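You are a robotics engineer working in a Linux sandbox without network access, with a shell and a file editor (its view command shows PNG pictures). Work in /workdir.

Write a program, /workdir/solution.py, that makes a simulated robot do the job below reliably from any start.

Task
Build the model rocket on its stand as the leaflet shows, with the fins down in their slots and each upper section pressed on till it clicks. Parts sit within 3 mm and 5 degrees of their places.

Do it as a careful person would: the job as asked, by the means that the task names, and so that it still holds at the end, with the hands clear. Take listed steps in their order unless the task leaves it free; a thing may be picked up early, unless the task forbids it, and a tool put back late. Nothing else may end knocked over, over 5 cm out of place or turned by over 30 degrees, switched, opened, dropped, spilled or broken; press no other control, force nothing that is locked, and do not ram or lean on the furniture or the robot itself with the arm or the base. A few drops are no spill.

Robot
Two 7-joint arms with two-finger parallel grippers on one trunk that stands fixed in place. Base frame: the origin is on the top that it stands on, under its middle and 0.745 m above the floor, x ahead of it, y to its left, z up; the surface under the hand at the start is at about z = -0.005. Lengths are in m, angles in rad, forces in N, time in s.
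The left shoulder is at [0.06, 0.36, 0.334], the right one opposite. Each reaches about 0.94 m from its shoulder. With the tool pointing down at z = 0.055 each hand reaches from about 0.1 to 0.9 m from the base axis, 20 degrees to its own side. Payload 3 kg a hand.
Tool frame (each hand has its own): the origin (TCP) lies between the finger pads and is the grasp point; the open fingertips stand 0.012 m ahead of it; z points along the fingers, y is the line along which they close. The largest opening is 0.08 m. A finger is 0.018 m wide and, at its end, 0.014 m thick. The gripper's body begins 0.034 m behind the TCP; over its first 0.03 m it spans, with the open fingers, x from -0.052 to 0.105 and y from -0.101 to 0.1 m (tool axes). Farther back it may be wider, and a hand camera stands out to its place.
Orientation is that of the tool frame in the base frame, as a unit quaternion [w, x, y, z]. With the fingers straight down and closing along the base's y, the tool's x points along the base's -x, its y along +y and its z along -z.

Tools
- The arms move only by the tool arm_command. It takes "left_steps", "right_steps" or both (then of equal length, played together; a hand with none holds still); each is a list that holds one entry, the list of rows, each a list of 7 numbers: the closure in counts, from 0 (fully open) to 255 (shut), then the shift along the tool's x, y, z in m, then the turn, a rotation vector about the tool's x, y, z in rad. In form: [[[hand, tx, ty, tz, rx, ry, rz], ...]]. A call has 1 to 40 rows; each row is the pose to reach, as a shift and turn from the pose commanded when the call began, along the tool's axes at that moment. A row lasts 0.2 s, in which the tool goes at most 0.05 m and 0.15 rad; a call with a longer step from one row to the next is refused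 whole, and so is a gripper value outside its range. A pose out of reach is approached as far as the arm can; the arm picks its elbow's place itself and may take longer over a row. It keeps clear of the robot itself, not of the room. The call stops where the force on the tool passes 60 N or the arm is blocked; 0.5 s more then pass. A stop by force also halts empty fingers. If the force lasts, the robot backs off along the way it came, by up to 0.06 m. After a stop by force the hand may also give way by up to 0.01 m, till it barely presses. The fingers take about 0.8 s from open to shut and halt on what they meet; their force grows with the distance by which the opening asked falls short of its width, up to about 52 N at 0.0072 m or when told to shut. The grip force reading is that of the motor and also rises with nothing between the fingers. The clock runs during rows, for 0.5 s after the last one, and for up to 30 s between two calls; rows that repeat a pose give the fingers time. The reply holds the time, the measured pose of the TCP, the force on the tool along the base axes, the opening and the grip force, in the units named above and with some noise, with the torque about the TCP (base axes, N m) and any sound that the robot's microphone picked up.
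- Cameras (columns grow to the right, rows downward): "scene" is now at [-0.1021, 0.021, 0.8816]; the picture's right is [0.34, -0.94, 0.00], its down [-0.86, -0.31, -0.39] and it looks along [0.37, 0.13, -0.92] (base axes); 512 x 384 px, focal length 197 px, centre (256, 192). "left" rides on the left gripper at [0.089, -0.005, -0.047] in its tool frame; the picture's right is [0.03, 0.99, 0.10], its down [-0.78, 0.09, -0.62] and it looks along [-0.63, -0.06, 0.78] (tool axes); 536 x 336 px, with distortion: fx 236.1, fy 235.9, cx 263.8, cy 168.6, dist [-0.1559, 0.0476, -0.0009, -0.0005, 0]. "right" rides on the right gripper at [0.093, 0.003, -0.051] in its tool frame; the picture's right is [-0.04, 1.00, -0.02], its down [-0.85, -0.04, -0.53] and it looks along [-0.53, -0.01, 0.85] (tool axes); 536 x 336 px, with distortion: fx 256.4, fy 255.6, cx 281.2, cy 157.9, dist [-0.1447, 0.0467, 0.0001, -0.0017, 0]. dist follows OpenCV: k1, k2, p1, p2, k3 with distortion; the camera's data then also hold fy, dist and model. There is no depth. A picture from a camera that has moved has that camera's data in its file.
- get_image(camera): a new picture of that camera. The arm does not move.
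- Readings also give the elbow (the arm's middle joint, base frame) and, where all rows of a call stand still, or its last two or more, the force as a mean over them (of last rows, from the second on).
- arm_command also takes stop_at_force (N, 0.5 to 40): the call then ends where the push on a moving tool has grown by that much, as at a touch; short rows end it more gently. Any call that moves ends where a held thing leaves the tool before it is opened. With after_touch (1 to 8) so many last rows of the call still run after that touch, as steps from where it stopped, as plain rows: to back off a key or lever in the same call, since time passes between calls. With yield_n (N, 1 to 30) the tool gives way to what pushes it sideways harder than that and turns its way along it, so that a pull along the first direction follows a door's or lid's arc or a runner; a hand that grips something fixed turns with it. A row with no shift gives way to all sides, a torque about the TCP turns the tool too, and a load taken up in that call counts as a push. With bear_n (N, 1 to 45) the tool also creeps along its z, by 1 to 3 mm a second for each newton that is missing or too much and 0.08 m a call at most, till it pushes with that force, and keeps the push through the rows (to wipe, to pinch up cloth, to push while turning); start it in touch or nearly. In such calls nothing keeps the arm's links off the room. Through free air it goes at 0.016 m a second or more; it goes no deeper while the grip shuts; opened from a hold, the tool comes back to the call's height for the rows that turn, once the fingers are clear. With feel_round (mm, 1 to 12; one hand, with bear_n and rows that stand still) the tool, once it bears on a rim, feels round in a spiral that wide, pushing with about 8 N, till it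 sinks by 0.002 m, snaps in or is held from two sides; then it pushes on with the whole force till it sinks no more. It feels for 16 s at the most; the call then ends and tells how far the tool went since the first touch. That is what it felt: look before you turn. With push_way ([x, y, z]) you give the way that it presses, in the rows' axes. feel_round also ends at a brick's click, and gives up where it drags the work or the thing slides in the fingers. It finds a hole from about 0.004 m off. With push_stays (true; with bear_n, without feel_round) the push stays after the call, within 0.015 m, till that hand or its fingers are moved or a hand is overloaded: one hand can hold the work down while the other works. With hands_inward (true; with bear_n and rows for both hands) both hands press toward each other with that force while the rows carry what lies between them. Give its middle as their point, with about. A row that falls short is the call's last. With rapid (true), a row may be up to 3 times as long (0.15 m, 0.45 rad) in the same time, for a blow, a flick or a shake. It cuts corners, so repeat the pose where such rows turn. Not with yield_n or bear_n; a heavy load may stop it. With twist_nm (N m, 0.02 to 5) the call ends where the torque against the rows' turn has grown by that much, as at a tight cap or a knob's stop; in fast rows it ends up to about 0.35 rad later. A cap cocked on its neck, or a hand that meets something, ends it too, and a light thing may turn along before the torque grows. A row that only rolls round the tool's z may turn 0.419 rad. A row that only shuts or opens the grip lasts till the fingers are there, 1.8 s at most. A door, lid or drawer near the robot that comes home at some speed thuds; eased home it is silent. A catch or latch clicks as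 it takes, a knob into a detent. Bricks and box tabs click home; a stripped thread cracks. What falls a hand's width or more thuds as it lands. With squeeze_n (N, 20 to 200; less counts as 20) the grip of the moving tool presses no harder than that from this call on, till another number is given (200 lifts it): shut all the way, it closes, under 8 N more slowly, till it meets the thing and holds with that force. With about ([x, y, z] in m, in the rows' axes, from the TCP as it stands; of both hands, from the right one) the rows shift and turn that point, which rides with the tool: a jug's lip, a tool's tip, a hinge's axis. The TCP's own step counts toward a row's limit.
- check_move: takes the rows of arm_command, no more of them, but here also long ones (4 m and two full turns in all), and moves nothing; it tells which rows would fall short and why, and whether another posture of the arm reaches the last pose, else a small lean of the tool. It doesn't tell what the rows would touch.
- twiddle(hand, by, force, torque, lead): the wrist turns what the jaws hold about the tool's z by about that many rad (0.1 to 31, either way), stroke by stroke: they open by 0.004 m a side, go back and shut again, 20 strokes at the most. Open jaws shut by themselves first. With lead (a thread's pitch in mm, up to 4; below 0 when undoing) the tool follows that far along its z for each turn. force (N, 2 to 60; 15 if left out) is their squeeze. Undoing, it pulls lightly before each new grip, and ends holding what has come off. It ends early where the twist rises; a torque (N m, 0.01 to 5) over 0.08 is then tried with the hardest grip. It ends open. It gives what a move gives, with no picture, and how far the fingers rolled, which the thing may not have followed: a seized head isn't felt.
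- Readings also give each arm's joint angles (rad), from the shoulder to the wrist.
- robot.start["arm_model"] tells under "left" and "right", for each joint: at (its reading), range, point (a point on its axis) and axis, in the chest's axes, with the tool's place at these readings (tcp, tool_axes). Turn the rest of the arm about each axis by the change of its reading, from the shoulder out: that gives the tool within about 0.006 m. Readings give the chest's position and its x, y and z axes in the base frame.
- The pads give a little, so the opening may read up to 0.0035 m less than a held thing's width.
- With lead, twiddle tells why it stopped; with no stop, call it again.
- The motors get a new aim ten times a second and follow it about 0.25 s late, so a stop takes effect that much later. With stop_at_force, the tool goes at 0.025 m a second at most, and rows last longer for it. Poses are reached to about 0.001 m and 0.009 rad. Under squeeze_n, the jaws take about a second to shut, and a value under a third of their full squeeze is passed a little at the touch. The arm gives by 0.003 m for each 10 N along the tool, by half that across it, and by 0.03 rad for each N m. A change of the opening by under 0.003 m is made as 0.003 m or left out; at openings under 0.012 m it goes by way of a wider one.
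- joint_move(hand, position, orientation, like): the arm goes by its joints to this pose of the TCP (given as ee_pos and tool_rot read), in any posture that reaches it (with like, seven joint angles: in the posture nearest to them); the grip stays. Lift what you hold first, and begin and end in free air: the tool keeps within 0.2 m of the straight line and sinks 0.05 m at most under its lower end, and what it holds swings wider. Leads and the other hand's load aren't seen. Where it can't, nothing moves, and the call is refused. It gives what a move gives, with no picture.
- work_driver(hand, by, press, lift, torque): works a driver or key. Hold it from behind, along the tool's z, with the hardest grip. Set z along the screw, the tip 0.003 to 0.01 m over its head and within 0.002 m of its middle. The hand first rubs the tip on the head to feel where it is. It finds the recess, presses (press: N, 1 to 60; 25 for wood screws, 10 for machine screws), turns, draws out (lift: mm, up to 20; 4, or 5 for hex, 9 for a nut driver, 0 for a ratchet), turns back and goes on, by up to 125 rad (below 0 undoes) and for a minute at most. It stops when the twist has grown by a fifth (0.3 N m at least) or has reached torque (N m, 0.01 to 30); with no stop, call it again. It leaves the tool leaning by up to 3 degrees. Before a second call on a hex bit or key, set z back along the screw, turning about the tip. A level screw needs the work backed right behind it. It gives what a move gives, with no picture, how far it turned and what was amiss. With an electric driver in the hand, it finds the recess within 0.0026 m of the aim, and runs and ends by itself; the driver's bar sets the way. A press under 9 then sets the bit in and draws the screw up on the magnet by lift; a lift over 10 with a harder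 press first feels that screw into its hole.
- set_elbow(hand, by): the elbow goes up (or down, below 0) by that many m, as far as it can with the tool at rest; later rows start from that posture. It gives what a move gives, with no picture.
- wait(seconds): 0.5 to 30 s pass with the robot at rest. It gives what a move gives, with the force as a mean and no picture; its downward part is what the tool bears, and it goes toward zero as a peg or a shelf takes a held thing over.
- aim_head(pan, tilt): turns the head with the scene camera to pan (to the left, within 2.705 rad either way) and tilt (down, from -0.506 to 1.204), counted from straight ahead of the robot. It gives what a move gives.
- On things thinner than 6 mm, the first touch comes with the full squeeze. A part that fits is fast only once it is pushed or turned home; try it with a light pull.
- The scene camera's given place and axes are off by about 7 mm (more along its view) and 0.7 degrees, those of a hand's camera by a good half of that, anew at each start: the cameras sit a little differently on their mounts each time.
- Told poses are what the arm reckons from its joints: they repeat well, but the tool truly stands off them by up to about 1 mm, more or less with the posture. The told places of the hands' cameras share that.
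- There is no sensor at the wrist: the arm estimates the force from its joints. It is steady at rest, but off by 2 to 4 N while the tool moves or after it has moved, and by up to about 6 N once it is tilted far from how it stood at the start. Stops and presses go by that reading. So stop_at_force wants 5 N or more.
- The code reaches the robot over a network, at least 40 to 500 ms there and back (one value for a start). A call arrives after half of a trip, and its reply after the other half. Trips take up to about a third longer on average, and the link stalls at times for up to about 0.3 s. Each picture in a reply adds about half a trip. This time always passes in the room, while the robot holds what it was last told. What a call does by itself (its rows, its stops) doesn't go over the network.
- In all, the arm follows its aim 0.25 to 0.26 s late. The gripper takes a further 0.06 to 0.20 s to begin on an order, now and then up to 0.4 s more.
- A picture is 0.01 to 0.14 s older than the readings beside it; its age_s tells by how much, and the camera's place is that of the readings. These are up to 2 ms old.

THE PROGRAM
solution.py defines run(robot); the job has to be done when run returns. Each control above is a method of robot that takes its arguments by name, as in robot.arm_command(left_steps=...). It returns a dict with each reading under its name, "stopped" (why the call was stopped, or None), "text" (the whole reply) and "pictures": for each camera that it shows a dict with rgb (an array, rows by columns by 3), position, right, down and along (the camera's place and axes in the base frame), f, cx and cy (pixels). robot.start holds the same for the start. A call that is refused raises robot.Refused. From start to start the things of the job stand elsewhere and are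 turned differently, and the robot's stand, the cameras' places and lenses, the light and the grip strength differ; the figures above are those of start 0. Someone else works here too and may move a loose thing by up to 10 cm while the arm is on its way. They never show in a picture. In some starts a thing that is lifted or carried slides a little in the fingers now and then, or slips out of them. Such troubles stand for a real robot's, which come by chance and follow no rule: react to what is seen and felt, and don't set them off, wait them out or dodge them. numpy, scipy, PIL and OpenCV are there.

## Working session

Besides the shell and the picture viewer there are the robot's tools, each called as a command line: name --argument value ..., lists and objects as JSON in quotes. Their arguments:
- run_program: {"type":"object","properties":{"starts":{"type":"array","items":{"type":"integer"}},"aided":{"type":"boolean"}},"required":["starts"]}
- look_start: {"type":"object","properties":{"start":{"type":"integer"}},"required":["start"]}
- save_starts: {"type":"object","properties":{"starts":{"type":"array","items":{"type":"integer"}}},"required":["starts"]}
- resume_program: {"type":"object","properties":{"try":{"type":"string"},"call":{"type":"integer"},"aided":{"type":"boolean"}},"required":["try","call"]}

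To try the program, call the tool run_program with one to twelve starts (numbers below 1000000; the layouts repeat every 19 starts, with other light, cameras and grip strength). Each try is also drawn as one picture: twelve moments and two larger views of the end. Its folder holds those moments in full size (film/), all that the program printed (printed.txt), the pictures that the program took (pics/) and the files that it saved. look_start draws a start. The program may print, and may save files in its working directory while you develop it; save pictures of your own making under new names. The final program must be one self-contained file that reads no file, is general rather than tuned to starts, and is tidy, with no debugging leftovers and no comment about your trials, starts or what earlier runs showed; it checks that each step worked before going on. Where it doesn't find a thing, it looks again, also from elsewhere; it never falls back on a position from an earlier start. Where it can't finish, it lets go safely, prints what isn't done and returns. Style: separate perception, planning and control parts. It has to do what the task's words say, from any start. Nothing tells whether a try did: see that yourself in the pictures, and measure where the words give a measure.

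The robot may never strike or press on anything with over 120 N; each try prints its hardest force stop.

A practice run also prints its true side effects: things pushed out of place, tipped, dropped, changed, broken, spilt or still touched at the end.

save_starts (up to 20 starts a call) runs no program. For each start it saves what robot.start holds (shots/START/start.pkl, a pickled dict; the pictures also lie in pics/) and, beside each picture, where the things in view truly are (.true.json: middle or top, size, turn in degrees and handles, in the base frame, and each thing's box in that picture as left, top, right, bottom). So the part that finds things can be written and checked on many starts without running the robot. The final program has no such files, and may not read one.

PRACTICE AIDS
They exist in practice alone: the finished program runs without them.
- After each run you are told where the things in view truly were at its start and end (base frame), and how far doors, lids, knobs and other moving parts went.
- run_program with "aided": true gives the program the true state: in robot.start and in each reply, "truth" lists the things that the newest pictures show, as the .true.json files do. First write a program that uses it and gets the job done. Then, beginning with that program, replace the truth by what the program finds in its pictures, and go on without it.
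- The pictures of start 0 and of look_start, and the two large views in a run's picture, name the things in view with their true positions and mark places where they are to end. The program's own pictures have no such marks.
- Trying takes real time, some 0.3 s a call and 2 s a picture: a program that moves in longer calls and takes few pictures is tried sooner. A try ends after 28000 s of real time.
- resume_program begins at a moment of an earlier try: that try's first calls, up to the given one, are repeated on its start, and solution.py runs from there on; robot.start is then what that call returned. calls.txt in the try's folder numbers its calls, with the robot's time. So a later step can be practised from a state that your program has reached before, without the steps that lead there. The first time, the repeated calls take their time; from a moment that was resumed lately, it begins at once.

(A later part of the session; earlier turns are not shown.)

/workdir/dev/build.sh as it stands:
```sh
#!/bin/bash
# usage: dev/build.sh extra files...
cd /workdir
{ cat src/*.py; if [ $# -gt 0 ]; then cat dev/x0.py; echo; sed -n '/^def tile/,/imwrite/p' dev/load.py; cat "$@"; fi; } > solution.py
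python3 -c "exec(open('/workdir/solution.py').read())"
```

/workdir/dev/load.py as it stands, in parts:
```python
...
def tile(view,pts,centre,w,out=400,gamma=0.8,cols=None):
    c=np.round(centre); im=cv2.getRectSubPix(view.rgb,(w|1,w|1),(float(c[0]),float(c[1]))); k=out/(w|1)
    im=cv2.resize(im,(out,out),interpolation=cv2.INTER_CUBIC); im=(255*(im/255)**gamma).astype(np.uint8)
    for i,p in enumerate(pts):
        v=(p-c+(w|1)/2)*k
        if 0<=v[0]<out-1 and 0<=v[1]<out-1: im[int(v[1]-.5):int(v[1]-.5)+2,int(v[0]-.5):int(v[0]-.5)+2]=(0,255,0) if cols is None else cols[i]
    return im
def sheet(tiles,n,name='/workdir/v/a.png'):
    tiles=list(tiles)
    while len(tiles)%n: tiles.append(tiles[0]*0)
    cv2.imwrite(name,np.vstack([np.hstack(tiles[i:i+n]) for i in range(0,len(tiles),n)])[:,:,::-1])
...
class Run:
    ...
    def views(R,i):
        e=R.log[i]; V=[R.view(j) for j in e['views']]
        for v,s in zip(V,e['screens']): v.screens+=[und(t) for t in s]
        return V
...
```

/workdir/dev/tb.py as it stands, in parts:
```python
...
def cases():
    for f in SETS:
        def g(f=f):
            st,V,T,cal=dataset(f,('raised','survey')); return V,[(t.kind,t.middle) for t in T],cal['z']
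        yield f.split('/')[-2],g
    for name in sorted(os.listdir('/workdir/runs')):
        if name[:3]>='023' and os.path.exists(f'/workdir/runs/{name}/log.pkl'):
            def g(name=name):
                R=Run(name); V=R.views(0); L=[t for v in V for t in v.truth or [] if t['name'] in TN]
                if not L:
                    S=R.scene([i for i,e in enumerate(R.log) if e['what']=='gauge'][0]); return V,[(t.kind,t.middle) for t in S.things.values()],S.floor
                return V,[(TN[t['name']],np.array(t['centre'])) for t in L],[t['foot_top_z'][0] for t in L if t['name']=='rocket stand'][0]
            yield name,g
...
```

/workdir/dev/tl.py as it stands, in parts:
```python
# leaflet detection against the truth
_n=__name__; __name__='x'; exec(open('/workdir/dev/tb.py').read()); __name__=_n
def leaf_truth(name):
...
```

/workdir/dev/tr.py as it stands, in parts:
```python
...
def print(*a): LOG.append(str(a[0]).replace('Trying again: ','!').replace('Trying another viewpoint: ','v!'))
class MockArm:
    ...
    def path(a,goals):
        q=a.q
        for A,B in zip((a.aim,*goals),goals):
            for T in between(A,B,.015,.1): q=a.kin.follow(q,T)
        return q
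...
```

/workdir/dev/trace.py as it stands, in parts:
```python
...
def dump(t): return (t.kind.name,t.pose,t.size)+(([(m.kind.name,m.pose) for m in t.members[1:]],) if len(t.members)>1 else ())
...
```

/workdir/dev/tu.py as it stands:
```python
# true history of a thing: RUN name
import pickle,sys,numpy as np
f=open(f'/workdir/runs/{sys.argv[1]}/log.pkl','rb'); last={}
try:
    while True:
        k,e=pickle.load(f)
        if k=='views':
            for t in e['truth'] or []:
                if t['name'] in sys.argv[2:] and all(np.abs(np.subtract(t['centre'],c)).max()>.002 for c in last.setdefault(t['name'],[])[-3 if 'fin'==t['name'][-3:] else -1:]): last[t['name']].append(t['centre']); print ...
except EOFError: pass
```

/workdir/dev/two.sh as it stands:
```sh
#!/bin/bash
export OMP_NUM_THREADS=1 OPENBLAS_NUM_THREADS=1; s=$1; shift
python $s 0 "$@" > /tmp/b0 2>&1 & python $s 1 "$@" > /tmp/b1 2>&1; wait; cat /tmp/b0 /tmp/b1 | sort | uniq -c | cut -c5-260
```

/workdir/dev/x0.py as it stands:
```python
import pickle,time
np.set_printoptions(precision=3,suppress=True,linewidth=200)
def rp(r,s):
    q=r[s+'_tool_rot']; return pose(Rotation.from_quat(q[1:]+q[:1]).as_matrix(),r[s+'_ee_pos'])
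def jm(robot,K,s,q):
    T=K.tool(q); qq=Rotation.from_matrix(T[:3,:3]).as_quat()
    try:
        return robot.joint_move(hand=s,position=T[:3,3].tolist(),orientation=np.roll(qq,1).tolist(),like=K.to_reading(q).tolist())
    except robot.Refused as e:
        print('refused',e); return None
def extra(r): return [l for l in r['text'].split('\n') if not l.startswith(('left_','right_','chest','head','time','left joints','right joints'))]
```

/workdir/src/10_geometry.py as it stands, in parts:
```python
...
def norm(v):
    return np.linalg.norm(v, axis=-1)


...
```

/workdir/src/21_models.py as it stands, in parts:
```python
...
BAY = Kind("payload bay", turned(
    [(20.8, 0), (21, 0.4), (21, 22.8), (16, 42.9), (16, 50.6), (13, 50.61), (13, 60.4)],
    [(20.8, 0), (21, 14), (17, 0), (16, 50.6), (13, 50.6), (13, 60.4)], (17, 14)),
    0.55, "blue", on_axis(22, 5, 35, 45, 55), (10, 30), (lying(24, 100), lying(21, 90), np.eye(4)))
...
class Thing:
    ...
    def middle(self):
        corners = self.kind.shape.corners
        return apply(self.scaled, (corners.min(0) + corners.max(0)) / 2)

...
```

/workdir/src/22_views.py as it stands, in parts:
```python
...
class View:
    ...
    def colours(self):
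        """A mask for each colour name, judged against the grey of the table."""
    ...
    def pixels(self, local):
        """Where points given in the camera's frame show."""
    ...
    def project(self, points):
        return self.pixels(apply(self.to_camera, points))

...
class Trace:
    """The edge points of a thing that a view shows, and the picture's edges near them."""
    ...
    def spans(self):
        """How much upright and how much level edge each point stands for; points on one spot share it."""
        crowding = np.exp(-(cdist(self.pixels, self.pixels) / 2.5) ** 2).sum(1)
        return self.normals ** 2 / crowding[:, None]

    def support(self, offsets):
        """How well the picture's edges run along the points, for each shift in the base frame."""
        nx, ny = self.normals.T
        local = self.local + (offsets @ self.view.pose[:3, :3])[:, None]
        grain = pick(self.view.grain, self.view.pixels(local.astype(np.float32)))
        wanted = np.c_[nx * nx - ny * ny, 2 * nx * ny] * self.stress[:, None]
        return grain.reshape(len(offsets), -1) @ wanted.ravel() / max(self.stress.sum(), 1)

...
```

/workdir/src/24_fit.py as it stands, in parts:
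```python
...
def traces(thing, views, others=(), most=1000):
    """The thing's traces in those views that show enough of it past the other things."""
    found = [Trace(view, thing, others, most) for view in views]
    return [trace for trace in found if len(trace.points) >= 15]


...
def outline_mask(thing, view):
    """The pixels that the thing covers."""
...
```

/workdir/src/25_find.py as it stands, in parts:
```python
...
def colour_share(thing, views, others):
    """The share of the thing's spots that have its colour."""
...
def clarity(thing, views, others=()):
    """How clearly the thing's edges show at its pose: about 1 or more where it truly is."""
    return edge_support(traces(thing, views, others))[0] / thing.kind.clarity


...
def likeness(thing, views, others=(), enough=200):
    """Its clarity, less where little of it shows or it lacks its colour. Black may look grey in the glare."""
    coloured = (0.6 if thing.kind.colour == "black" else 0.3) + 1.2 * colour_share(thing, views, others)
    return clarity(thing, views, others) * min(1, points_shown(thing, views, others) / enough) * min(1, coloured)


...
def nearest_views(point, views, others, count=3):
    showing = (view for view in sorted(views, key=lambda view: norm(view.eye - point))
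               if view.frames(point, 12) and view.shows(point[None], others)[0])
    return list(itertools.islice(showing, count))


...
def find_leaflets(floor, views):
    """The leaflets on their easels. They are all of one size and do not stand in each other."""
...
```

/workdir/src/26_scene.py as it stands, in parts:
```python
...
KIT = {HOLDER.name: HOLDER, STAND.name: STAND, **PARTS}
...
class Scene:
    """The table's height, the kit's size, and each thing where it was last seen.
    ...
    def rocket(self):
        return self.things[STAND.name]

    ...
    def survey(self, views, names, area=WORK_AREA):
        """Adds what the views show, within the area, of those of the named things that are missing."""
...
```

```bash
cd /workdir && cat runs/032_start60/printed.txt; ls runs/032_start60/pics | grep png | tr '\n' ' '; tail -1 runs/032_start60/calls.txt; grep -n "STEP" runs/033_start60/say.txt | head -20; cat /tmp/b0 /tmp/b1 | cut -c1-160
```

```text
Trying again: fin can is not where it was.
Looking again: stand is not where it was.
Trying again: body tube drags the stand.
Trying again: body tube lies a little otherwise.
The rocket is built.
000_left.png 000_right.png 000_scene.png 003_left.png 007_right.png 013_left.png 017_left.png 021_left.png 024_left.png 027_left.png 029_left.png 034_right.png 038_right.png 042_right.png 044_right.png 046_right.png 050_right.png 054_right.png 056_right.png 058_right.png 062_right.png 065_right.png 072_right.png 077_right.png 079_right.png 081_right.png 085_right.png 089_right.png 091_right.png 093_right.png 099_right.png 103_right.png 110_right.png 117_right.png 121_right.png 125_right.png 136_right.png 149_left.png 153_left.png 155_left.png 157_left.png 164_left.png 168_left.png 172_left.png 174_left.png 176_left.png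 180_left.png 182_left.png 184_left.png 189_left.png 191_left.png 194_left.png 200_left.png 212_left.png 214_left.png 217_left.png 228_right.png 231_right.png 237_right.png 242_right.png 246_right.png 249_right.png 260_right.png 262_right.png 264_right.png 271_right.png 273_right.png 275_right.png 278_right.png 285_right.png 289_right.png 293_right.png 296_right.png 298_right.png 300_right.png 306_right.png 312_right.png 314_right.png 316_right.png 322_right.png 334_right.png 346_left.png 349_left.png 356_left.png 360_left.png 362_left.png 364_left.png 368_left.png 370_left.png 372_left.png 379_left.png 382_left.png 386_left.png 389_left.png 394_left.png 401_left.png 406_left.png 425_right.png 430_right.png 433_right.png 435_right.png 437_right.png 444_right.png 450_right.png 454_right.png 457_right.png 462_right.png 477_right.png 488_left.png 491_left.png 497_left.png 499_left.png 501_left.png 510_left.png 515_left.png 518_left.png 529_left.png 531_left.png 533_left.png 547_right.png 550_right.png 556_right.png 562_right.png 566_right.png 569_right.png 587_right.png 542 813.9 s joint_move
4:  87.2 === STEP call 46 fin can
17: 141.5 === STEP call 86 fin can
20: 149.0 === STEP call 94 fin
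36: 220.1 === STEP call 139 fin
39: 227.5 === STEP call 143 fin
58: 312.6 === STEP call 203 fin
61: 323.0 === STEP call 210 fin
74: 379.1 === STEP call 246 fin
77: 387.2 === STEP call 251 body tube
92: 456.2 === STEP call 298 body tube
95: 461.0 === STEP call 302 payload bay
109: 521.6 === STEP call 349 payload bay
112: 527.6 === STEP call 354 nose cone
128: 607.0 === STEP call 408 nose cone
007_start0   35s dz  0.2 lder 1.18/0.21 tand 1.04/0.49 tube 0.95/0.50 cone 1.03/0.48  bay 1.09/0.00  can 0.86/0.00  []
007_start6   28s dz  2.3 lder 1.21/0.00 tand 1.00/0.35 tube 1.00/0.45 cone 1.00/0.49  bay 1.06/0.27  can 1.10/0.00  []
009_start11  30s dz  0.4 lder 1.19/0.39 tand 0.94/0.35 tube 1.02/0.15 cone 0.98/0.43  bay 0.82/0.35  can 1.03/0.23  []
009_start14  29s dz -0.2 lder 1.12/0.26 tand 1.07/0.45 tube 1.05/0.03 cone 0.99/0.59  bay 1.26/0.27  can 1.02/0.00  []
009_start17  32s dz  0.1 lder 1.11/0.21 tand 1.03/0.36 tube 1.02/0.49 cone 1.10/0.52  bay 1.10/0.00  can 1.01/0.32  []
009_start3   28s dz  1.2 lder 1.06/0.09 tand 1.09/0.00 tube 0.93/0.21 cone 1.13/0.35  bay 1.07/0.22  can 0.95/0.29  []
009_start8   32s dz  1.5 lder 1.12/0.00 tand 0.96/0.44 tube 1.04/0.36 cone 1.02/0.70  bay 0.95/0.26  can 0.99/0.41  []
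023_start44  35s dz  0.4 lder 1.05/0.15 tand 1.10/0.45 tube 0.99/0.40 cone 0.97/0.51  bay 0.94/0.61  can 1.09/0.00  []
023_start51  30s dz  0.1 lder 1.11/0.00 tand 0.98/0.45 tube 1.18/0.37 cone 1.15/0.55  bay 1.15/0.25  can 0.99/0.32  []
024_start44  33s dz  0.0 lder 1.06/0.16 tand 1.12/0.44 tube 0.95/0.20 cone 0.98/0.52  bay 0.94/0.23  can 1.09/0.24  []
024_start51  31s dz  0.5 lder 1.12/0.21 tand 0.98/0.46 tube 1.19/0.36 cone 1.14/0.49  bay 1.13/0.22  can 0.96/0.25  []
025_start55  34s dz  0.3 lder 1.11/0.00 tand 1.00/0.39 tube 1.00/0.51 cone 1.11/0.56  bay 0.98/0.19  can 0.97/0.38  []
025_start75  37s dz  2.0 lder 0.00/1.02 tand 1.02/0.40 tube 1.11/0.35 cone 0.99/0.56  bay 1.08/0.12  can 1.01/0.26  ['fin holder']
027_start53  33s dz  1.2 lder 1.20/0.00 tand 0.99/0.56 tube 1.16/0.47 cone 1.09/0.51  bay 1.12/0.15  can 0.92/0.00  []
027_start69  27s dz -0.6 lder 1.09/0.32 tand 1.00/0.40 tube 1.06/0.55 cone 1.12/0.57  bay 1.07/0.16  can 1.06/0.28  []
028_start41  28s dz  1.2 lder 1.04/0.00 tand 0.97/0.00 tube 0.94/0.45 cone 1.11/0.35  bay 0.95/0.18  can 0.93/0.23  []
028_start43  31s dz -0.0 lder 1.09/0.11 tand 1.03/0.46 tube 1.08/0.30 cone 1.08/0.47  bay 1.16/0.27  can 1.00/0.32  []
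029_start46  26s dz  0.6 lder 1.13/0.00 tand 1.06/0.37 tube 0.99/0.08 cone 1.05/0.67  bay 0.95/0.18  can 0.99/0.54  []
007_start1   30s dz -0.3 lder 1.21/0.39 tand 0.98/0.62 tube 0.94/0.27 cone 1.17/0.34  bay 1.00/0.21  can 0.90/0.37  []
009_start10  28s dz -0.3 lder 1.24/0.28 tand 1.04/0.35 tube 1.05/0.31 cone 0.98/0.58  bay 1.23/0.23  can 0.97/0.00  []
009_start13  32s dz  0.1 lder 1.10/0.00 tand 1.04/0.46 tube 1.10/0.32 cone 1.13/0.46  bay 1.16/0.32  can 0.97/0.27  []
009_start16  31s dz  0.7 lder 1.11/0.00 tand 1.02/0.48 tube 0.93/0.33 cone 1.10/0.42  bay 0.86/0.20  can 0.94/0.00  []
009_start2   28s dz -0.7 lder 1.16/0.15 tand 1.06/0.46 tube 1.02/0.46 cone 1.08/0.43  bay 0.89/0.27  can 1.00/0.33  []
009_start5   36s dz  0.7 lder 1.16/0.15 tand 1.01/0.45 tube 1.10/0.39 cone 1.08/0.34  bay 1.16/0.35  can 0.91/0.35  []
023_start40  29s dz -0.1 lder 1.20/0.00 tand 0.98/0.45 tube 1.01/0.02 cone 1.09/0.37  bay 0.86/0.11  can 0.89/0.25  []
023_start49  35s dz  2.6 lder 1.13/0.38 tand 0.92/0.42 tube 0.93/0.33 cone 0.96/0.62  bay 0.80/0.35  can 0.99/0.23  []
024_start40  28s dz  0.2 lder 1.22/0.33 tand 0.98/0.45 tube 1.02/0.14 cone 1.09/0.44  bay 0.87/0.00  can 0.89/0.22  []
024_start49  33s dz  2.9 lder 1.14/0.18 tand 0.93/0.40 tube 0.94/0.35 cone 0.94/0.00  bay 0.79/0.36  can 0.98/0.30  []
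025_start52  28s dz  1.2 lder 1.16/0.16 tand 1.04/0.50 tube 1.09/0.07 cone 1.03/0.54  bay 1.26/0.21  can 1.09/0.00  []
025_start58  22s dz  1.1 lder 1.19/0.38 tand 1.19/0.52 tube 1.10/0.14 cone 1.17/0.35  bay 1.27/0.27  can 1.17/0.05  []
027_start48  31s dz  0.9 lder 1.27/0.19 tand 0.93/0.32 tube 1.06/0.51 cone 0.97/0.43  bay 1.19/0.27  can 0.86/0.22  []
027_start58  23s dz  1.6 lder 1.20/0.37 tand 1.20/0.52 tube 1.09/0.13 cone 1.17/0.36  bay 1.27/0.38  can 1.16/0.05  []
028_start38  32s dz  0.1 lder 1.13/0.13 tand 0.96/0.51 tube 0.96/0.24 cone 1.08/0.48  bay 1.08/0.00  can 0.91/0.66  []
028_start42  31s dz  1.0 lder 1.05/0.22 tand 1.14/0.44 tube 1.00/0.22 cone 1.00/0.53  bay 1.02/0.21  can 1.02/0.24  []
029_start45  33s dz  1.3 lder 1.14/0.14 tand 1.06/0.57 tube 0.82/0.43 cone 1.14/0.46  bay 1.18/0.26  can 1.01/0.24  []
029_start47  29s dz  0.8 lder 1.15/0.00 tand 1.08/0.56 tube 0.97/0.46 cone 1.05/0.53  bay 0.78/0.32  can 1.08/0.00  []
030_start47  29s dz  0.7 lder 1.14/0.00 tand 1.07/0.38 tube 0.92/0.46 cone 1.05/0.54  bay 0.79/0.27  can 1.10/0.24  []
```

```bash
cd /workdir && cat > dev/cs.py <<'EOF'
# contact sheet of a run's pictures: cs.py RUN from to [cols] [scale]
import sys,glob,os,cv2,numpy as np
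r,a,b=sys.argv[1],int(sys.argv[2]),int(sys.argv[3]); n=int(sys.argv[4]) if len(sys.argv)>4 else 6; k=float(sys.argv[5]) if len(sys.argv)>5 else .5
T=[];last=-9
for f in sorted(glob.glob(f'/workdir/runs/{r}/pics/*.png'),key=lambda f:int(os.path.basename(f).split('_')[0])):
    i=int(os.path.basename(f).split('_')[0])
    if a<=i<=b and 'scene' not in f:
        if i-last==2: T.pop()
        last=i; im=cv2.resize(cv2.imread(f),None,fx=k,fy=k,interpolation=cv2.INTER_AREA); cv2.putText(im,os.path.basename(f)[:-4],(2,14),0,.5,(0,255,255),1); T.append(im)
while len(T)%n: T.append(T[0]*0)
cv2.imwrite('/workdir/v/a.png',np.vstack([np.hstack(T[i:i+n]) for i in range(0,len(T),n)]))
EOF
python3 dev/cs.py 032_start60 225 480 6 .5
```

```text
(no output)
```

View /workdir/v/a.png

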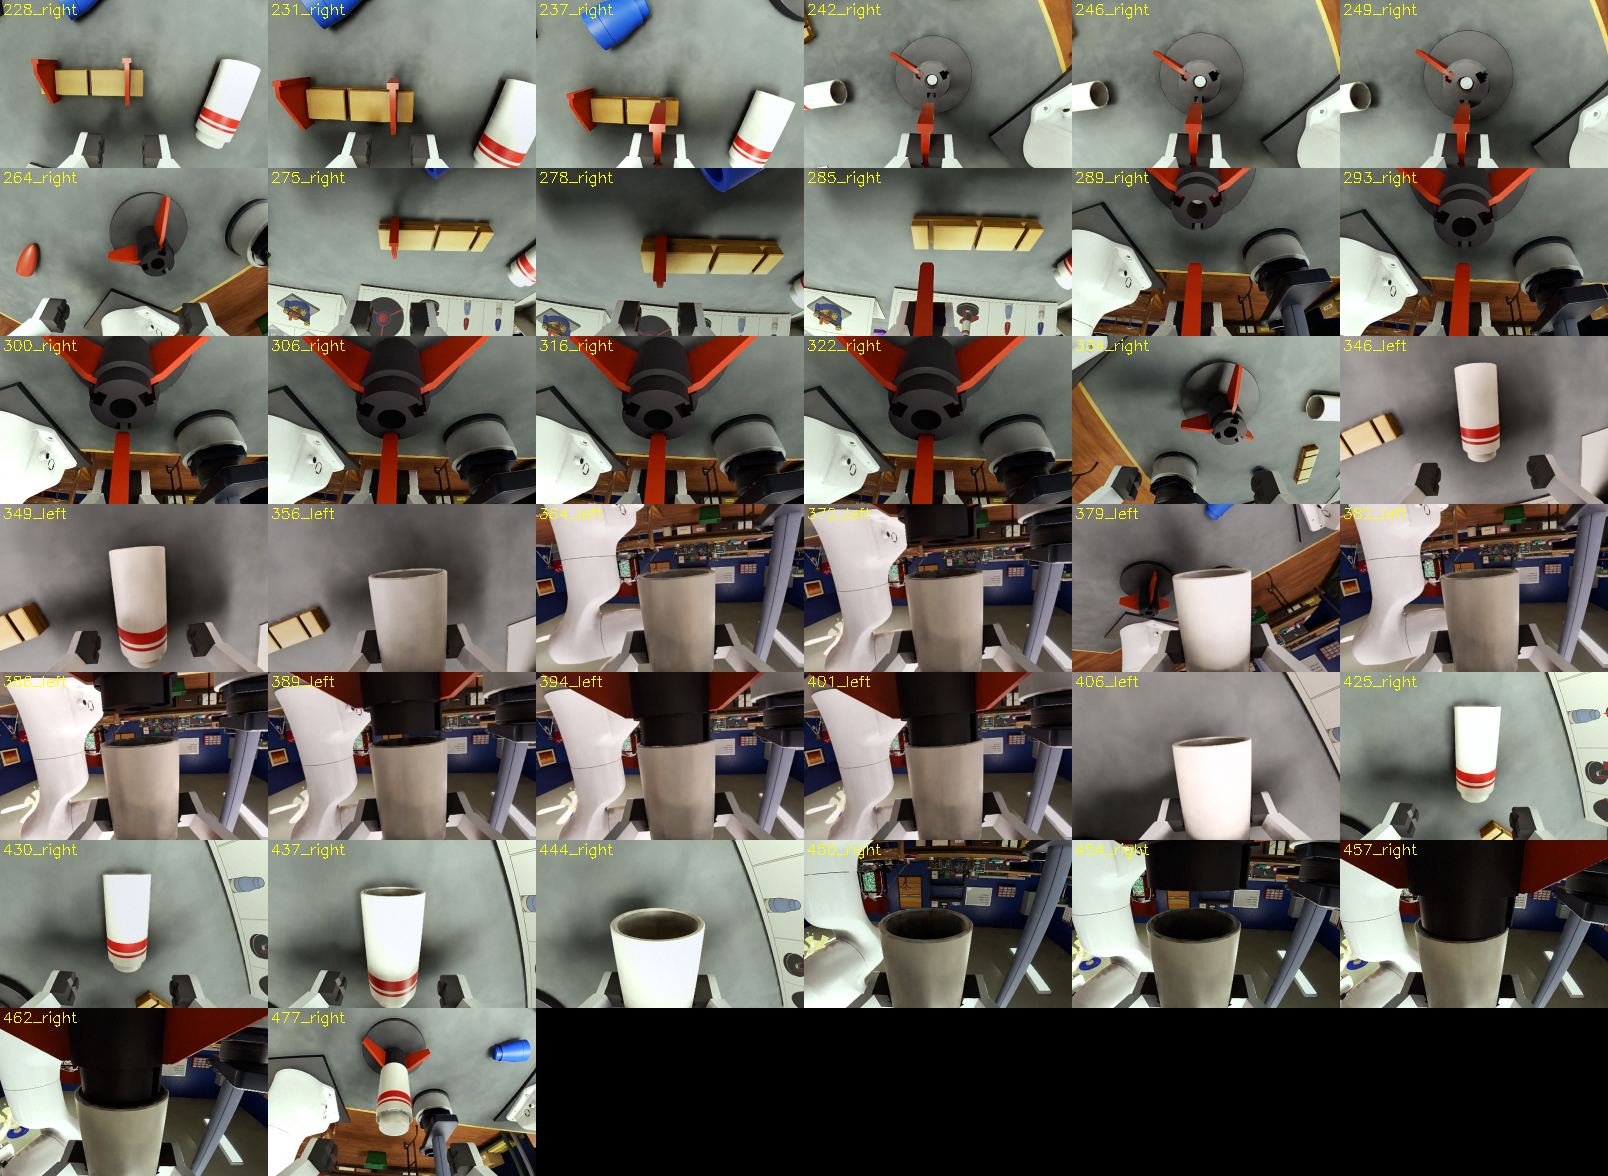

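```bash
cd /workdir && grep "^ *1 03[0-3]" /tmp/bash_jobs.1000/2c875e34188b/stdout | cut -c1-150; export OMP_NUM_THREADS=1 OPENBLAS_NUM_THREADS=1; python3 dev/rp.py 032_start62 62 | grep "fin can"; dev/build.sh dev/trace.py
```

```text
  1 030_start47  29s dz  0.7 lder 1.14/0.00 tand 1.07/0.38 tube 0.92/0.46 cone 1.05/0.54  bay 0.79/0.27  can 1.10/0.24  []
  1 030_start57  31s dz  1.0 lder 1.23/0.17 tand 1.07/0.50 tube 0.92/0.30 cone 1.06/0.66  bay 1.08/0.21  can 0.89/0.66  []
  1 030_start59  25s dz  0.6 lder 1.22/0.00 tand 0.99/0.40 tube 1.04/0.20 cone 1.12/0.57  bay 0.92/0.33  can 0.96/0.00  []
  1 030_start66  36s dz  0.7 lder 1.10/0.14 tand 1.04/0.52 tube 0.94/0.20 cone 1.00/0.59  bay 0.73/0.77  can 1.01/0.13  ['payload bay']
  1 031_start59  25s dz  0.0 lder 1.23/0.00 tand 1.01/0.42 tube 1.05/0.20 cone 1.11/0.56  bay 0.93/0.29  can 0.97/0.30  []
  1 031_start68  33s dz  1.0 lder 1.10/0.14 tand 0.97/0.42 tube 0.97/0.31 cone 0.97/0.63  bay 0.81/0.25  can 1.05/0.19  []
  1 031_start70  34s dz  1.1 lder 1.13/0.23 tand 0.91/0.41 tube 1.13/0.34 cone 1.13/0.50  bay 1.13/0.34  can 0.92/0.24  []
  1 031_start77  28s dz  0.8 lder 1.13/0.35 tand 1.00/0.39 tube 0.97/0.22 cone 1.15/0.33  bay 1.12/0.32  can 0.99/0.00  []
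  1 033_start60  26s dz  1.1 lder 1.10/0.10 tand 1.08/0.00 tube 0.99/0.09 cone 1.11/0.42  bay 1.03/0.20  can 0.88/0.00  []
  1 033_start62  30s dz  0.8 lder 1.12/0.11 tand 0.99/0.51 tube 1.08/0.35 cone 1.07/0.58  bay 1.21/0.31  can 0.92/0.25  []
fin can [0.281 0.207 0.018] 0.977 [0. 0. 1.]
fin can [0.281 0.207 0.018] 0.974 [0. 0. 1.]
```

run_program --starts '[64,65,67,71]' --aided true

```text
start 64: the program ran to its end; ended at 701 s after 467 calls; force stops 0; side effects: none; picture: runs/035_start64/film.png
truly, at the start (base frame, m): rocket stand middle [0.165, 0.126, 0.031], turned 64.0 degrees; fin can middle [0.099, -0.032, 0.024], turned 128.0 degrees; body tube middle [0.374, 0.223, 0.015], turned 12.0 degrees; payload bay middle [0.393, 0.041, 0.014], turned 93.0 degrees; nose cone middle [0.248, 0.289, 0.009], turned 25.0 degrees; leaflet middle [0.545, 0.407, 0.122], turned 101.0 degrees; leaflet middle [0.603, -0.044, 0.122], turned -96.0 degrees; flight camera middle [0.819, 0.336, 0.005], turned 117.0 degrees; fin holder middle [0.321, -0.113, 0.002], turned -100.0 degrees; stub antenna middle [0.772, 0.503, 0.011], turned 39.0 degrees; planet carrier middle [0.393, -0.372, 0.006], turned -55.0 degrees; leaflet middle [0.571, -0.484, 0.122], turned -82.0 degrees; flight board middle [0.892, 0.377, -0.001], turned 92.0 degrees; clear dome middle [0.884, 0.452, 0.011], turned 92.0 degrees
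truly, at the end (base frame, m): rocket stand middle [0.165, 0.126, 0.031], turned 64.0 degrees; fin can middle [0.165, 0.127, 0.058], turned 159.0 degrees; rocket fin middle [0.203, 0.132, 0.054], turned 9.0 degrees; rocket fin middle [0.142, 0.156, 0.054], turned 129.0 degrees; rocket fin middle [0.152, 0.091, 0.054], turned -111.0 degrees; body tube middle [0.165, 0.127, 0.126], turned -10.0 degrees; payload bay middle [0.165, 0.127, 0.196], turned -10.0 degrees; nose cone middle [0.165, 0.127, 0.251], turned -27.0 degrees
t 701 cpu 81 calls 467 pics 77 pecks [0, 0, 1, 4, 0, 0, 0] grip 35
152 push_home
177 push_home
590 Trying again: nose cone is not where it was.
694 The rocket is built.

start 65: the program ran to its end; ended at 583 s after 463 calls; force stops 0; side effects: none; picture: runs/035_start65/film.png
truly, at the start (base frame, m): rocket stand middle [0.151, -0.052, 0.035], turned 75.0 degrees; fin can middle [0.153, 0.253, 0.029], turned -160.0 degrees; rocket fin middle [0.23, -0.158, 0.027], turned 16.0 degrees; rocket fin middle [0.243, -0.204, 0.027], turned 16.0 degrees; rocket fin middle [0.257, -0.25, 0.027], turned 16.0 degrees; body tube middle [0.33, -0.022, 0.02], turned -145.0 degrees; payload bay middle [0.259, 0.149, 0.018], turned -95.0 degrees; nose cone middle [0.368, 0.072, 0.014], turned 178.0 degrees; leaflet middle [0.6, -0.044, 0.138], turned -80.0 degrees; leaflet middle [0.677, -0.478, 0.138], turned -80.0 degrees; planet carrier middle [0.479, -0.409, 0.012], turned -60.0 degrees; ring gear middle [0.345, -0.437, 0.014], turned -109.0 degrees; gearbox bridge middle [0.494, -0.617, 0.004], turned -83.0 degrees; gearbox base middle [0.348, -0.614, 0.027], turned -60.0 degrees; leaflet middle [0.514, 0.388, 0.138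], turned 151.0 degrees
truly, at the end (base frame, m): rocket stand middle [0.151, -0.052, 0.035], turned 75.0 degrees; fin can middle [0.151, -0.051, 0.061], turned -46.0 degrees; rocket fin middle [0.177, -0.026, 0.057], turned 44.0 degrees; rocket fin middle [0.161, -0.087, 0.057], turned -76.0 degrees; body tube middle [0.151, -0.051, 0.126], turned -1.0 degrees; payload bay middle [0.151, -0.051, 0.193], turned 18.0 degrees; nose cone middle [0.151, -0.051, 0.245], turned 0.0 degrees
t 583 cpu 56 calls 463 pics 63 pecks [0, 0, 1, 0, 0, 0, 0] grip 40
576 The rocket is built.

start 67: the program ran to its end; ended at 668 s after 402 calls; force stops 0; side effects: none; picture: runs/035_start67/film.png
truly, at the start (base frame, m): rocket stand middle [0.148, -0.152, 0.03], turned 49.0 degrees; fin can middle [0.231, 0.098, 0.024], turned 73.0 degrees; rocket fin middle [0.323, -0.142, 0.023], turned 20.0 degrees; body tube middle [0.122, 0.097, 0.015], turned 67.0 degrees; payload bay middle [0.249, 0.255, 0.014], turned 144.0 degrees; nose cone middle [0.077, 0.232, 0.009], turned 96.0 degrees; leaflet middle [0.628, -0.452, 0.117], turned -92.0 degrees; leaflet middle [0.501, -0.038, 0.117], turned -85.0 degrees; deck plate middle [0.754, 0.024, 0.015], turned 154.0 degrees; deck trestle middle [0.754, 0.024, 0.001], turned 64.0 degrees; deck nut middle [0.808, -0.014, 0.002], turned 68.0 degrees; planet carrier middle [0.406, -0.353, 0.007], turned -46.0 degrees; quadcopter frame middle [0.772, 0.318, 0.011], turned 162.0 degrees; gearbox bridge middle [0.48, -0.534, -0.002], turned -108.0 degrees; yellow motor arm middle [0.951, 0.155, 0.017], turned -173.0 degrees; ring gear middle [0.317, -0.42, 0.01], turned -77.0 degrees
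truly, at the end (base frame, m): rocket stand middle [0.148, -0.152, 0.03], turned 49.0 degrees; fin can middle [0.148, -0.151, 0.055], turned 120.0 degrees; rocket fin middle [0.148, -0.115, 0.051], turned 90.0 degrees; rocket fin middle [0.117, -0.17, 0.051], turned -150.0 degrees; rocket fin middle [0.18, -0.169, 0.051], turned -30.0 degrees; body tube middle [0.148, -0.151, 0.12], turned 50.0 degrees; payload bay middle [0.148, -0.151, 0.186], turned 61.0 degrees; nose cone middle [0.148, -0.151, 0.238], turned 20.0 degrees
t 668 cpu 59 calls 402 pics 66 pecks [0, 0, 0, 0, 0, 0, 0] grip 41
569 put_down
633 slid nose cone [-1.4, 3.1, 51.7]
661 The rocket is built.

start 71: the program ran to its end; ended at 708 s after 420 calls; force stops 0; side effects: none; picture: runs/035_start71/film.png
truly, at the start (base frame, m): rocket stand middle [0.201, 0.035, 0.035], turned -155.0 degrees; fin can middle [0.176, 0.18, 0.028], turned -123.0 degrees; rocket fin middle [0.197, -0.092, 0.026], turned 9.0 degrees; rocket fin middle [0.203, -0.139, 0.026], turned 10.0 degrees; rocket fin middle [0.214, -0.185, 0.026], turned 9.0 degrees; body tube middle [0.28, 0.234, 0.019], turned 111.0 degrees; payload bay middle [0.34, 0.044, 0.017], turned 177.0 degrees; nose cone middle [0.279, 0.322, 0.012], turned -155.0 degrees; leaflet middle [0.545, 0.0, 0.119], turned -73.0 degrees; leaflet middle [0.689, -0.419, 0.119], turned -89.0 degrees; planet carrier middle [0.535, -0.401, 0.01], turned -38.0 degrees; leaflet middle [0.502, 0.442, 0.119], turned 136.0 degrees; deck plate middle [0.86, 0.079, 0.016], turned -128.0 degrees; deck trestle middle [0.86, 0.079, 0.002], turned 142.0 degrees; ring gear middle [0.35, -0.443, 0.011], turned -32.0 degrees; quadcopter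 frame middle [0.864, 0.261, 0.014], turned 62.0 degrees
truly, at the end (base frame, m): rocket stand middle [0.201, 0.035, 0.035], turned -155.0 degrees; fin can middle [0.201, 0.035, 0.061], turned -99.0 degrees; rocket fin middle [0.188, 0.072, 0.057], turned 111.0 degrees; rocket fin middle [0.176, 0.006, 0.057], turned -130.0 degrees; rocket fin middle [0.24, 0.029, 0.057], turned -9.0 degrees; body tube middle [0.201, 0.035, 0.131], turned 40.0 degrees; payload bay middle [0.201, 0.035, 0.202], turned -30.0 degrees; nose cone middle [0.201, 0.035, 0.258], turned -19.0 degrees
t 708 cpu 69 calls 419 pics 70 pecks [0, 1, 0, 0, 0, 0, 0] grip 25
348 put_down
351 refused
596 push_home
701 The rocket is built.
```

```bash
cd /workdir && export OMP_NUM_THREADS=1 OPENBLAS_NUM_THREADS=1; python3 dev/tu.py 030_start66 'payload bay' | head -5; cat > /tmp/a.py <<'EOF'
exec(open('/workdir/dev/load.py').read())
_ex=examine; SEEN=[]
def examine(model,anchor,place,views,others,doubt):
    for m,t in _ex(model,anchor,place,views,others,doubt): SEEN.append((m,t,nearest_views(place,views,others,5),others)); yield m,t
T=[]
for name in ('030_start66','030_start47','024_start49'):
    R=Run(name); V=R.views(0); SEEN.clear(); S=Scene([(.06,.36,0),(.06,-.36,0)]); S.leaflets=find_leaflets(S.floor,V); S.survey(V,KIT)
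    L=sorted([s for s in SEEN if s[1].kind is BAY],key=lambda s:-s[0]); seen=[]
    for m,t,near,o in L:
        if m>.6 and all(norm(t.middle-p)>.03 for p in seen):
            seen.append(t.middle); print(name,t.middle.round(3),'%.2f like %.2f clar %.2f col %.2f'%(m,likeness(t,near,o),clarity(t,near,o),colour_share(t,near,o)),[round(clarity(t,[v],o),2) for v in near])
            for v in (near*5)[:5]: T.append(tile(v,Trace(v,t,o).pixels[::2],v.project(t.middle),80,250))
sheet(T,5)
EOF
python3 /tmp/a.py
```

```text
3 payload bay [0.237, 0.252, 0.01] 24.0 100
628 payload bay [0.237, 0.252, 0.07] 23.0 100
642 payload bay [0.198, 0.114, 0.268] -20.0 0
647 payload bay [0.197, 0.113, 0.205] -20.0 0
650 payload bay [0.197, 0.113, 0.193] -20.0 0
030_start66 [0.758 0.618 0.009] 0.77 like 0.77 clar 0.77 col 0.76 [np.float64(0.93), np.float64(0.54), np.float64(0.83), np.float64(0.75)]
030_start66 [0.237 0.252 0.011] 0.73 like 0.73 clar 0.73 col 1.00 [np.float64(1.06), np.float64(0.57), np.float64(0.61), np.float64(0.52), np.float64(0.81)]
030_start47 [0.237 0.251 0.011] 0.79 like 0.79 clar 0.79 col 0.99 [np.float64(1.17), np.float64(0.66), np.float64(0.66), np.float64(0.62), np.float64(0.75)]
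024_start49 [0.267 0.153 0.012] 0.79 like 0.79 clar 0.79 col 1.00 [np.float64(0.7), np.float64(0.74), np.float64(0.56), np.float64(1.06), np.float64(0.77)]
```

View /workdir/v/a.png

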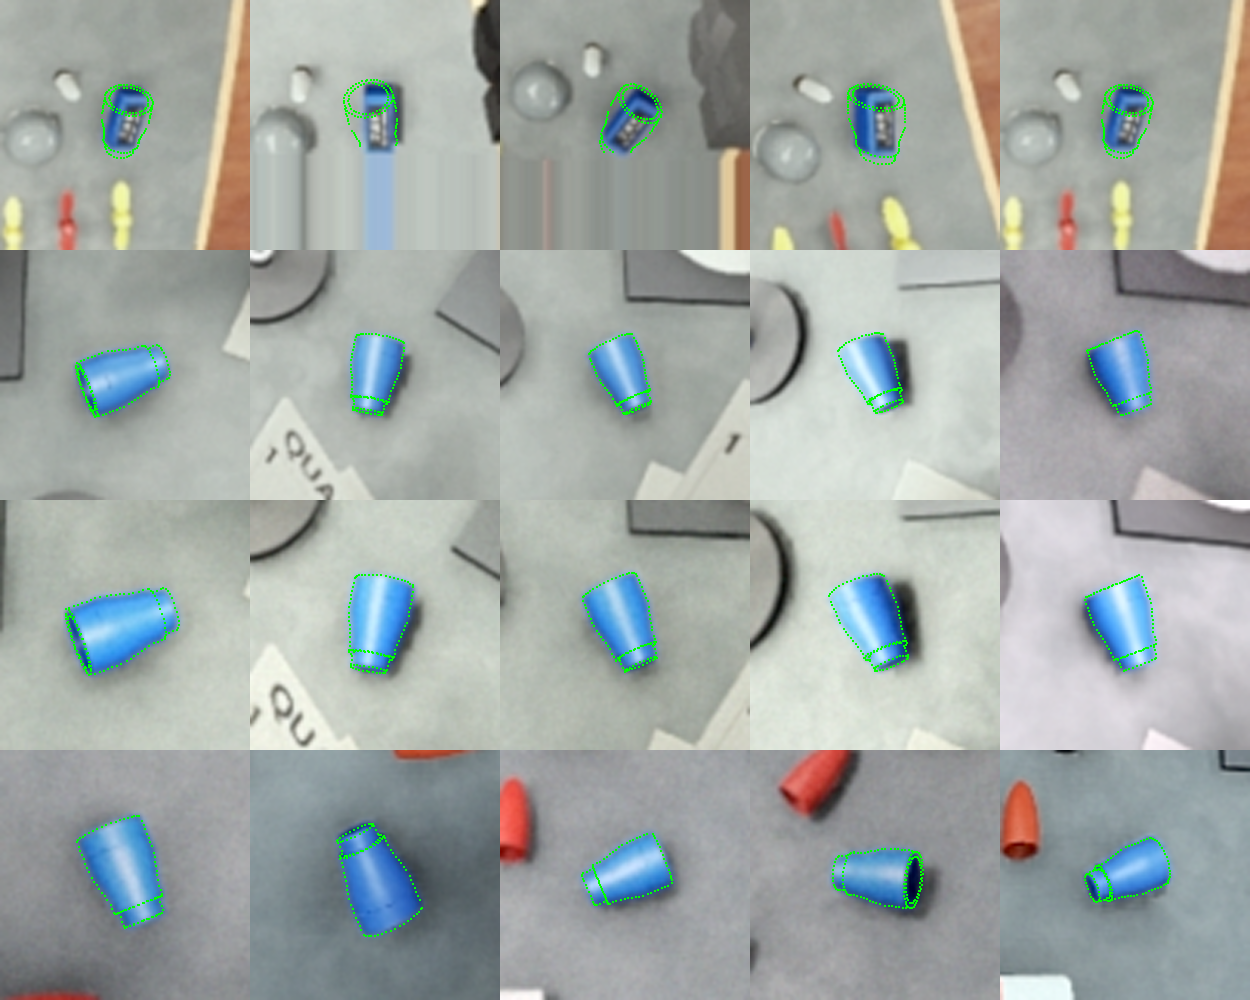

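```bash
cd /workdir && head -3 runs/030_start66/say.txt | cut -c1-420; cat > dev/tc.py <<'EOF'
# features of all candidates in the first survey
exec(open('/workdir/dev/tb.py').read().split("_ex=examine")[0].replace("name[:3]>='023'","name[:3]>='018'"))
_ex=examine; SEEN=[]
def examine(model,anchor,place,views,others,doubt):
    for m,t in _ex(model,anchor,place,views,others,doubt): SEEN.append((m,t,nearest_views(place,views,others,5),others)); yield m,t
def crowd(t,views,o):
    F=traces(t,views,o)
    for f in F: f.stress=f.spans().sum(1)
    return np.average([f.support(np.zeros((1,3)))[0] for f in F],0,[f.stress.sum() for f in F]) if F else 0
def fill(t,views):
    if t.kind.colour is None: return 0,0
    a=b=c=d=0
    for v in views:
        m=outline_mask(t,v); halo=(cv2.dilate(np.uint8(m),np.ones((11,11)))>0)&~(cv2.dilate(np.uint8(m),np.ones((5,5)))>0); col=v.colours[t.kind.colour]
        a+=col[m].sum(); b+=m.sum(); c+=col[halo].sum(); d+=halo.sum()
    return a/max(b,1),c/max(d,1)
C=list(cases()); seen=set(); D=[]
for c in C[::-1]:
    st=c[0].split('start')[1]
    if st not in seen: seen.add(st); D.append(c)
OUT=[]
for name,g in D[int(sys.argv[1])::2]:
    V,T,z=g(); SEEN.clear(); S=Scene([(.06,.36,0),(.06,-.36,0)]); S.leaflets=find_leaflets(S.floor,V); S.survey(V,KIT)
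    for m,t,near,o in SEEN:
        if m>.4:
            d=min([norm(c-t.middle) for k,c in T if k is t.kind]+[9])
            OUT.append(dict(run=name,kind=t.kind.name,d=d,m=m,clar=clarity(t,near,o),crowd=crowd(t,near,o),col=colour_share(t,near,o),fill=fill(t,near),pos=t.middle,far=norm(t.middle-S.rocket.middle),best=any(t is x for x in S.things.values())))
    pickle.dump(OUT,open(f'/tmp/cand{sys.argv[1]}.pkl','wb'))
EOF
dev/two.sh dev/tc.py
```

```text
  53.7 survey 0 10 {'fin holder': [0.337, -0.165, -0.0], 'stand': [0.198, 0.113, 0.027], 'fin 1': [0.368, -0.201, 0.018], 'fin 2': [0.335, -0.165, 0.018], 'fin 3': [0.303, -0.129, 0.019], 'body tube': [0.392, 0.092, 0.011], 'nose cone': [0.284, -0.042, 0.006], 'payload bay': [0.758, 0.618, 0.009], 'fin can': [0.085, -0.081, 0.019]} missing []
  95.1 track 1 stand True [-0.0, 0.6, 0.1] [-0.1, -0.0, 0.0] clar 1.04 pts [321, 385, 400]
  95.1 gauge [-0.007  0.952] -> -0.0065 0.9477 [0.197 0.113 0.028]
Still running in the background as job /tmp/bash_jobs.1000/3e869c400766 (pid 8574).
```

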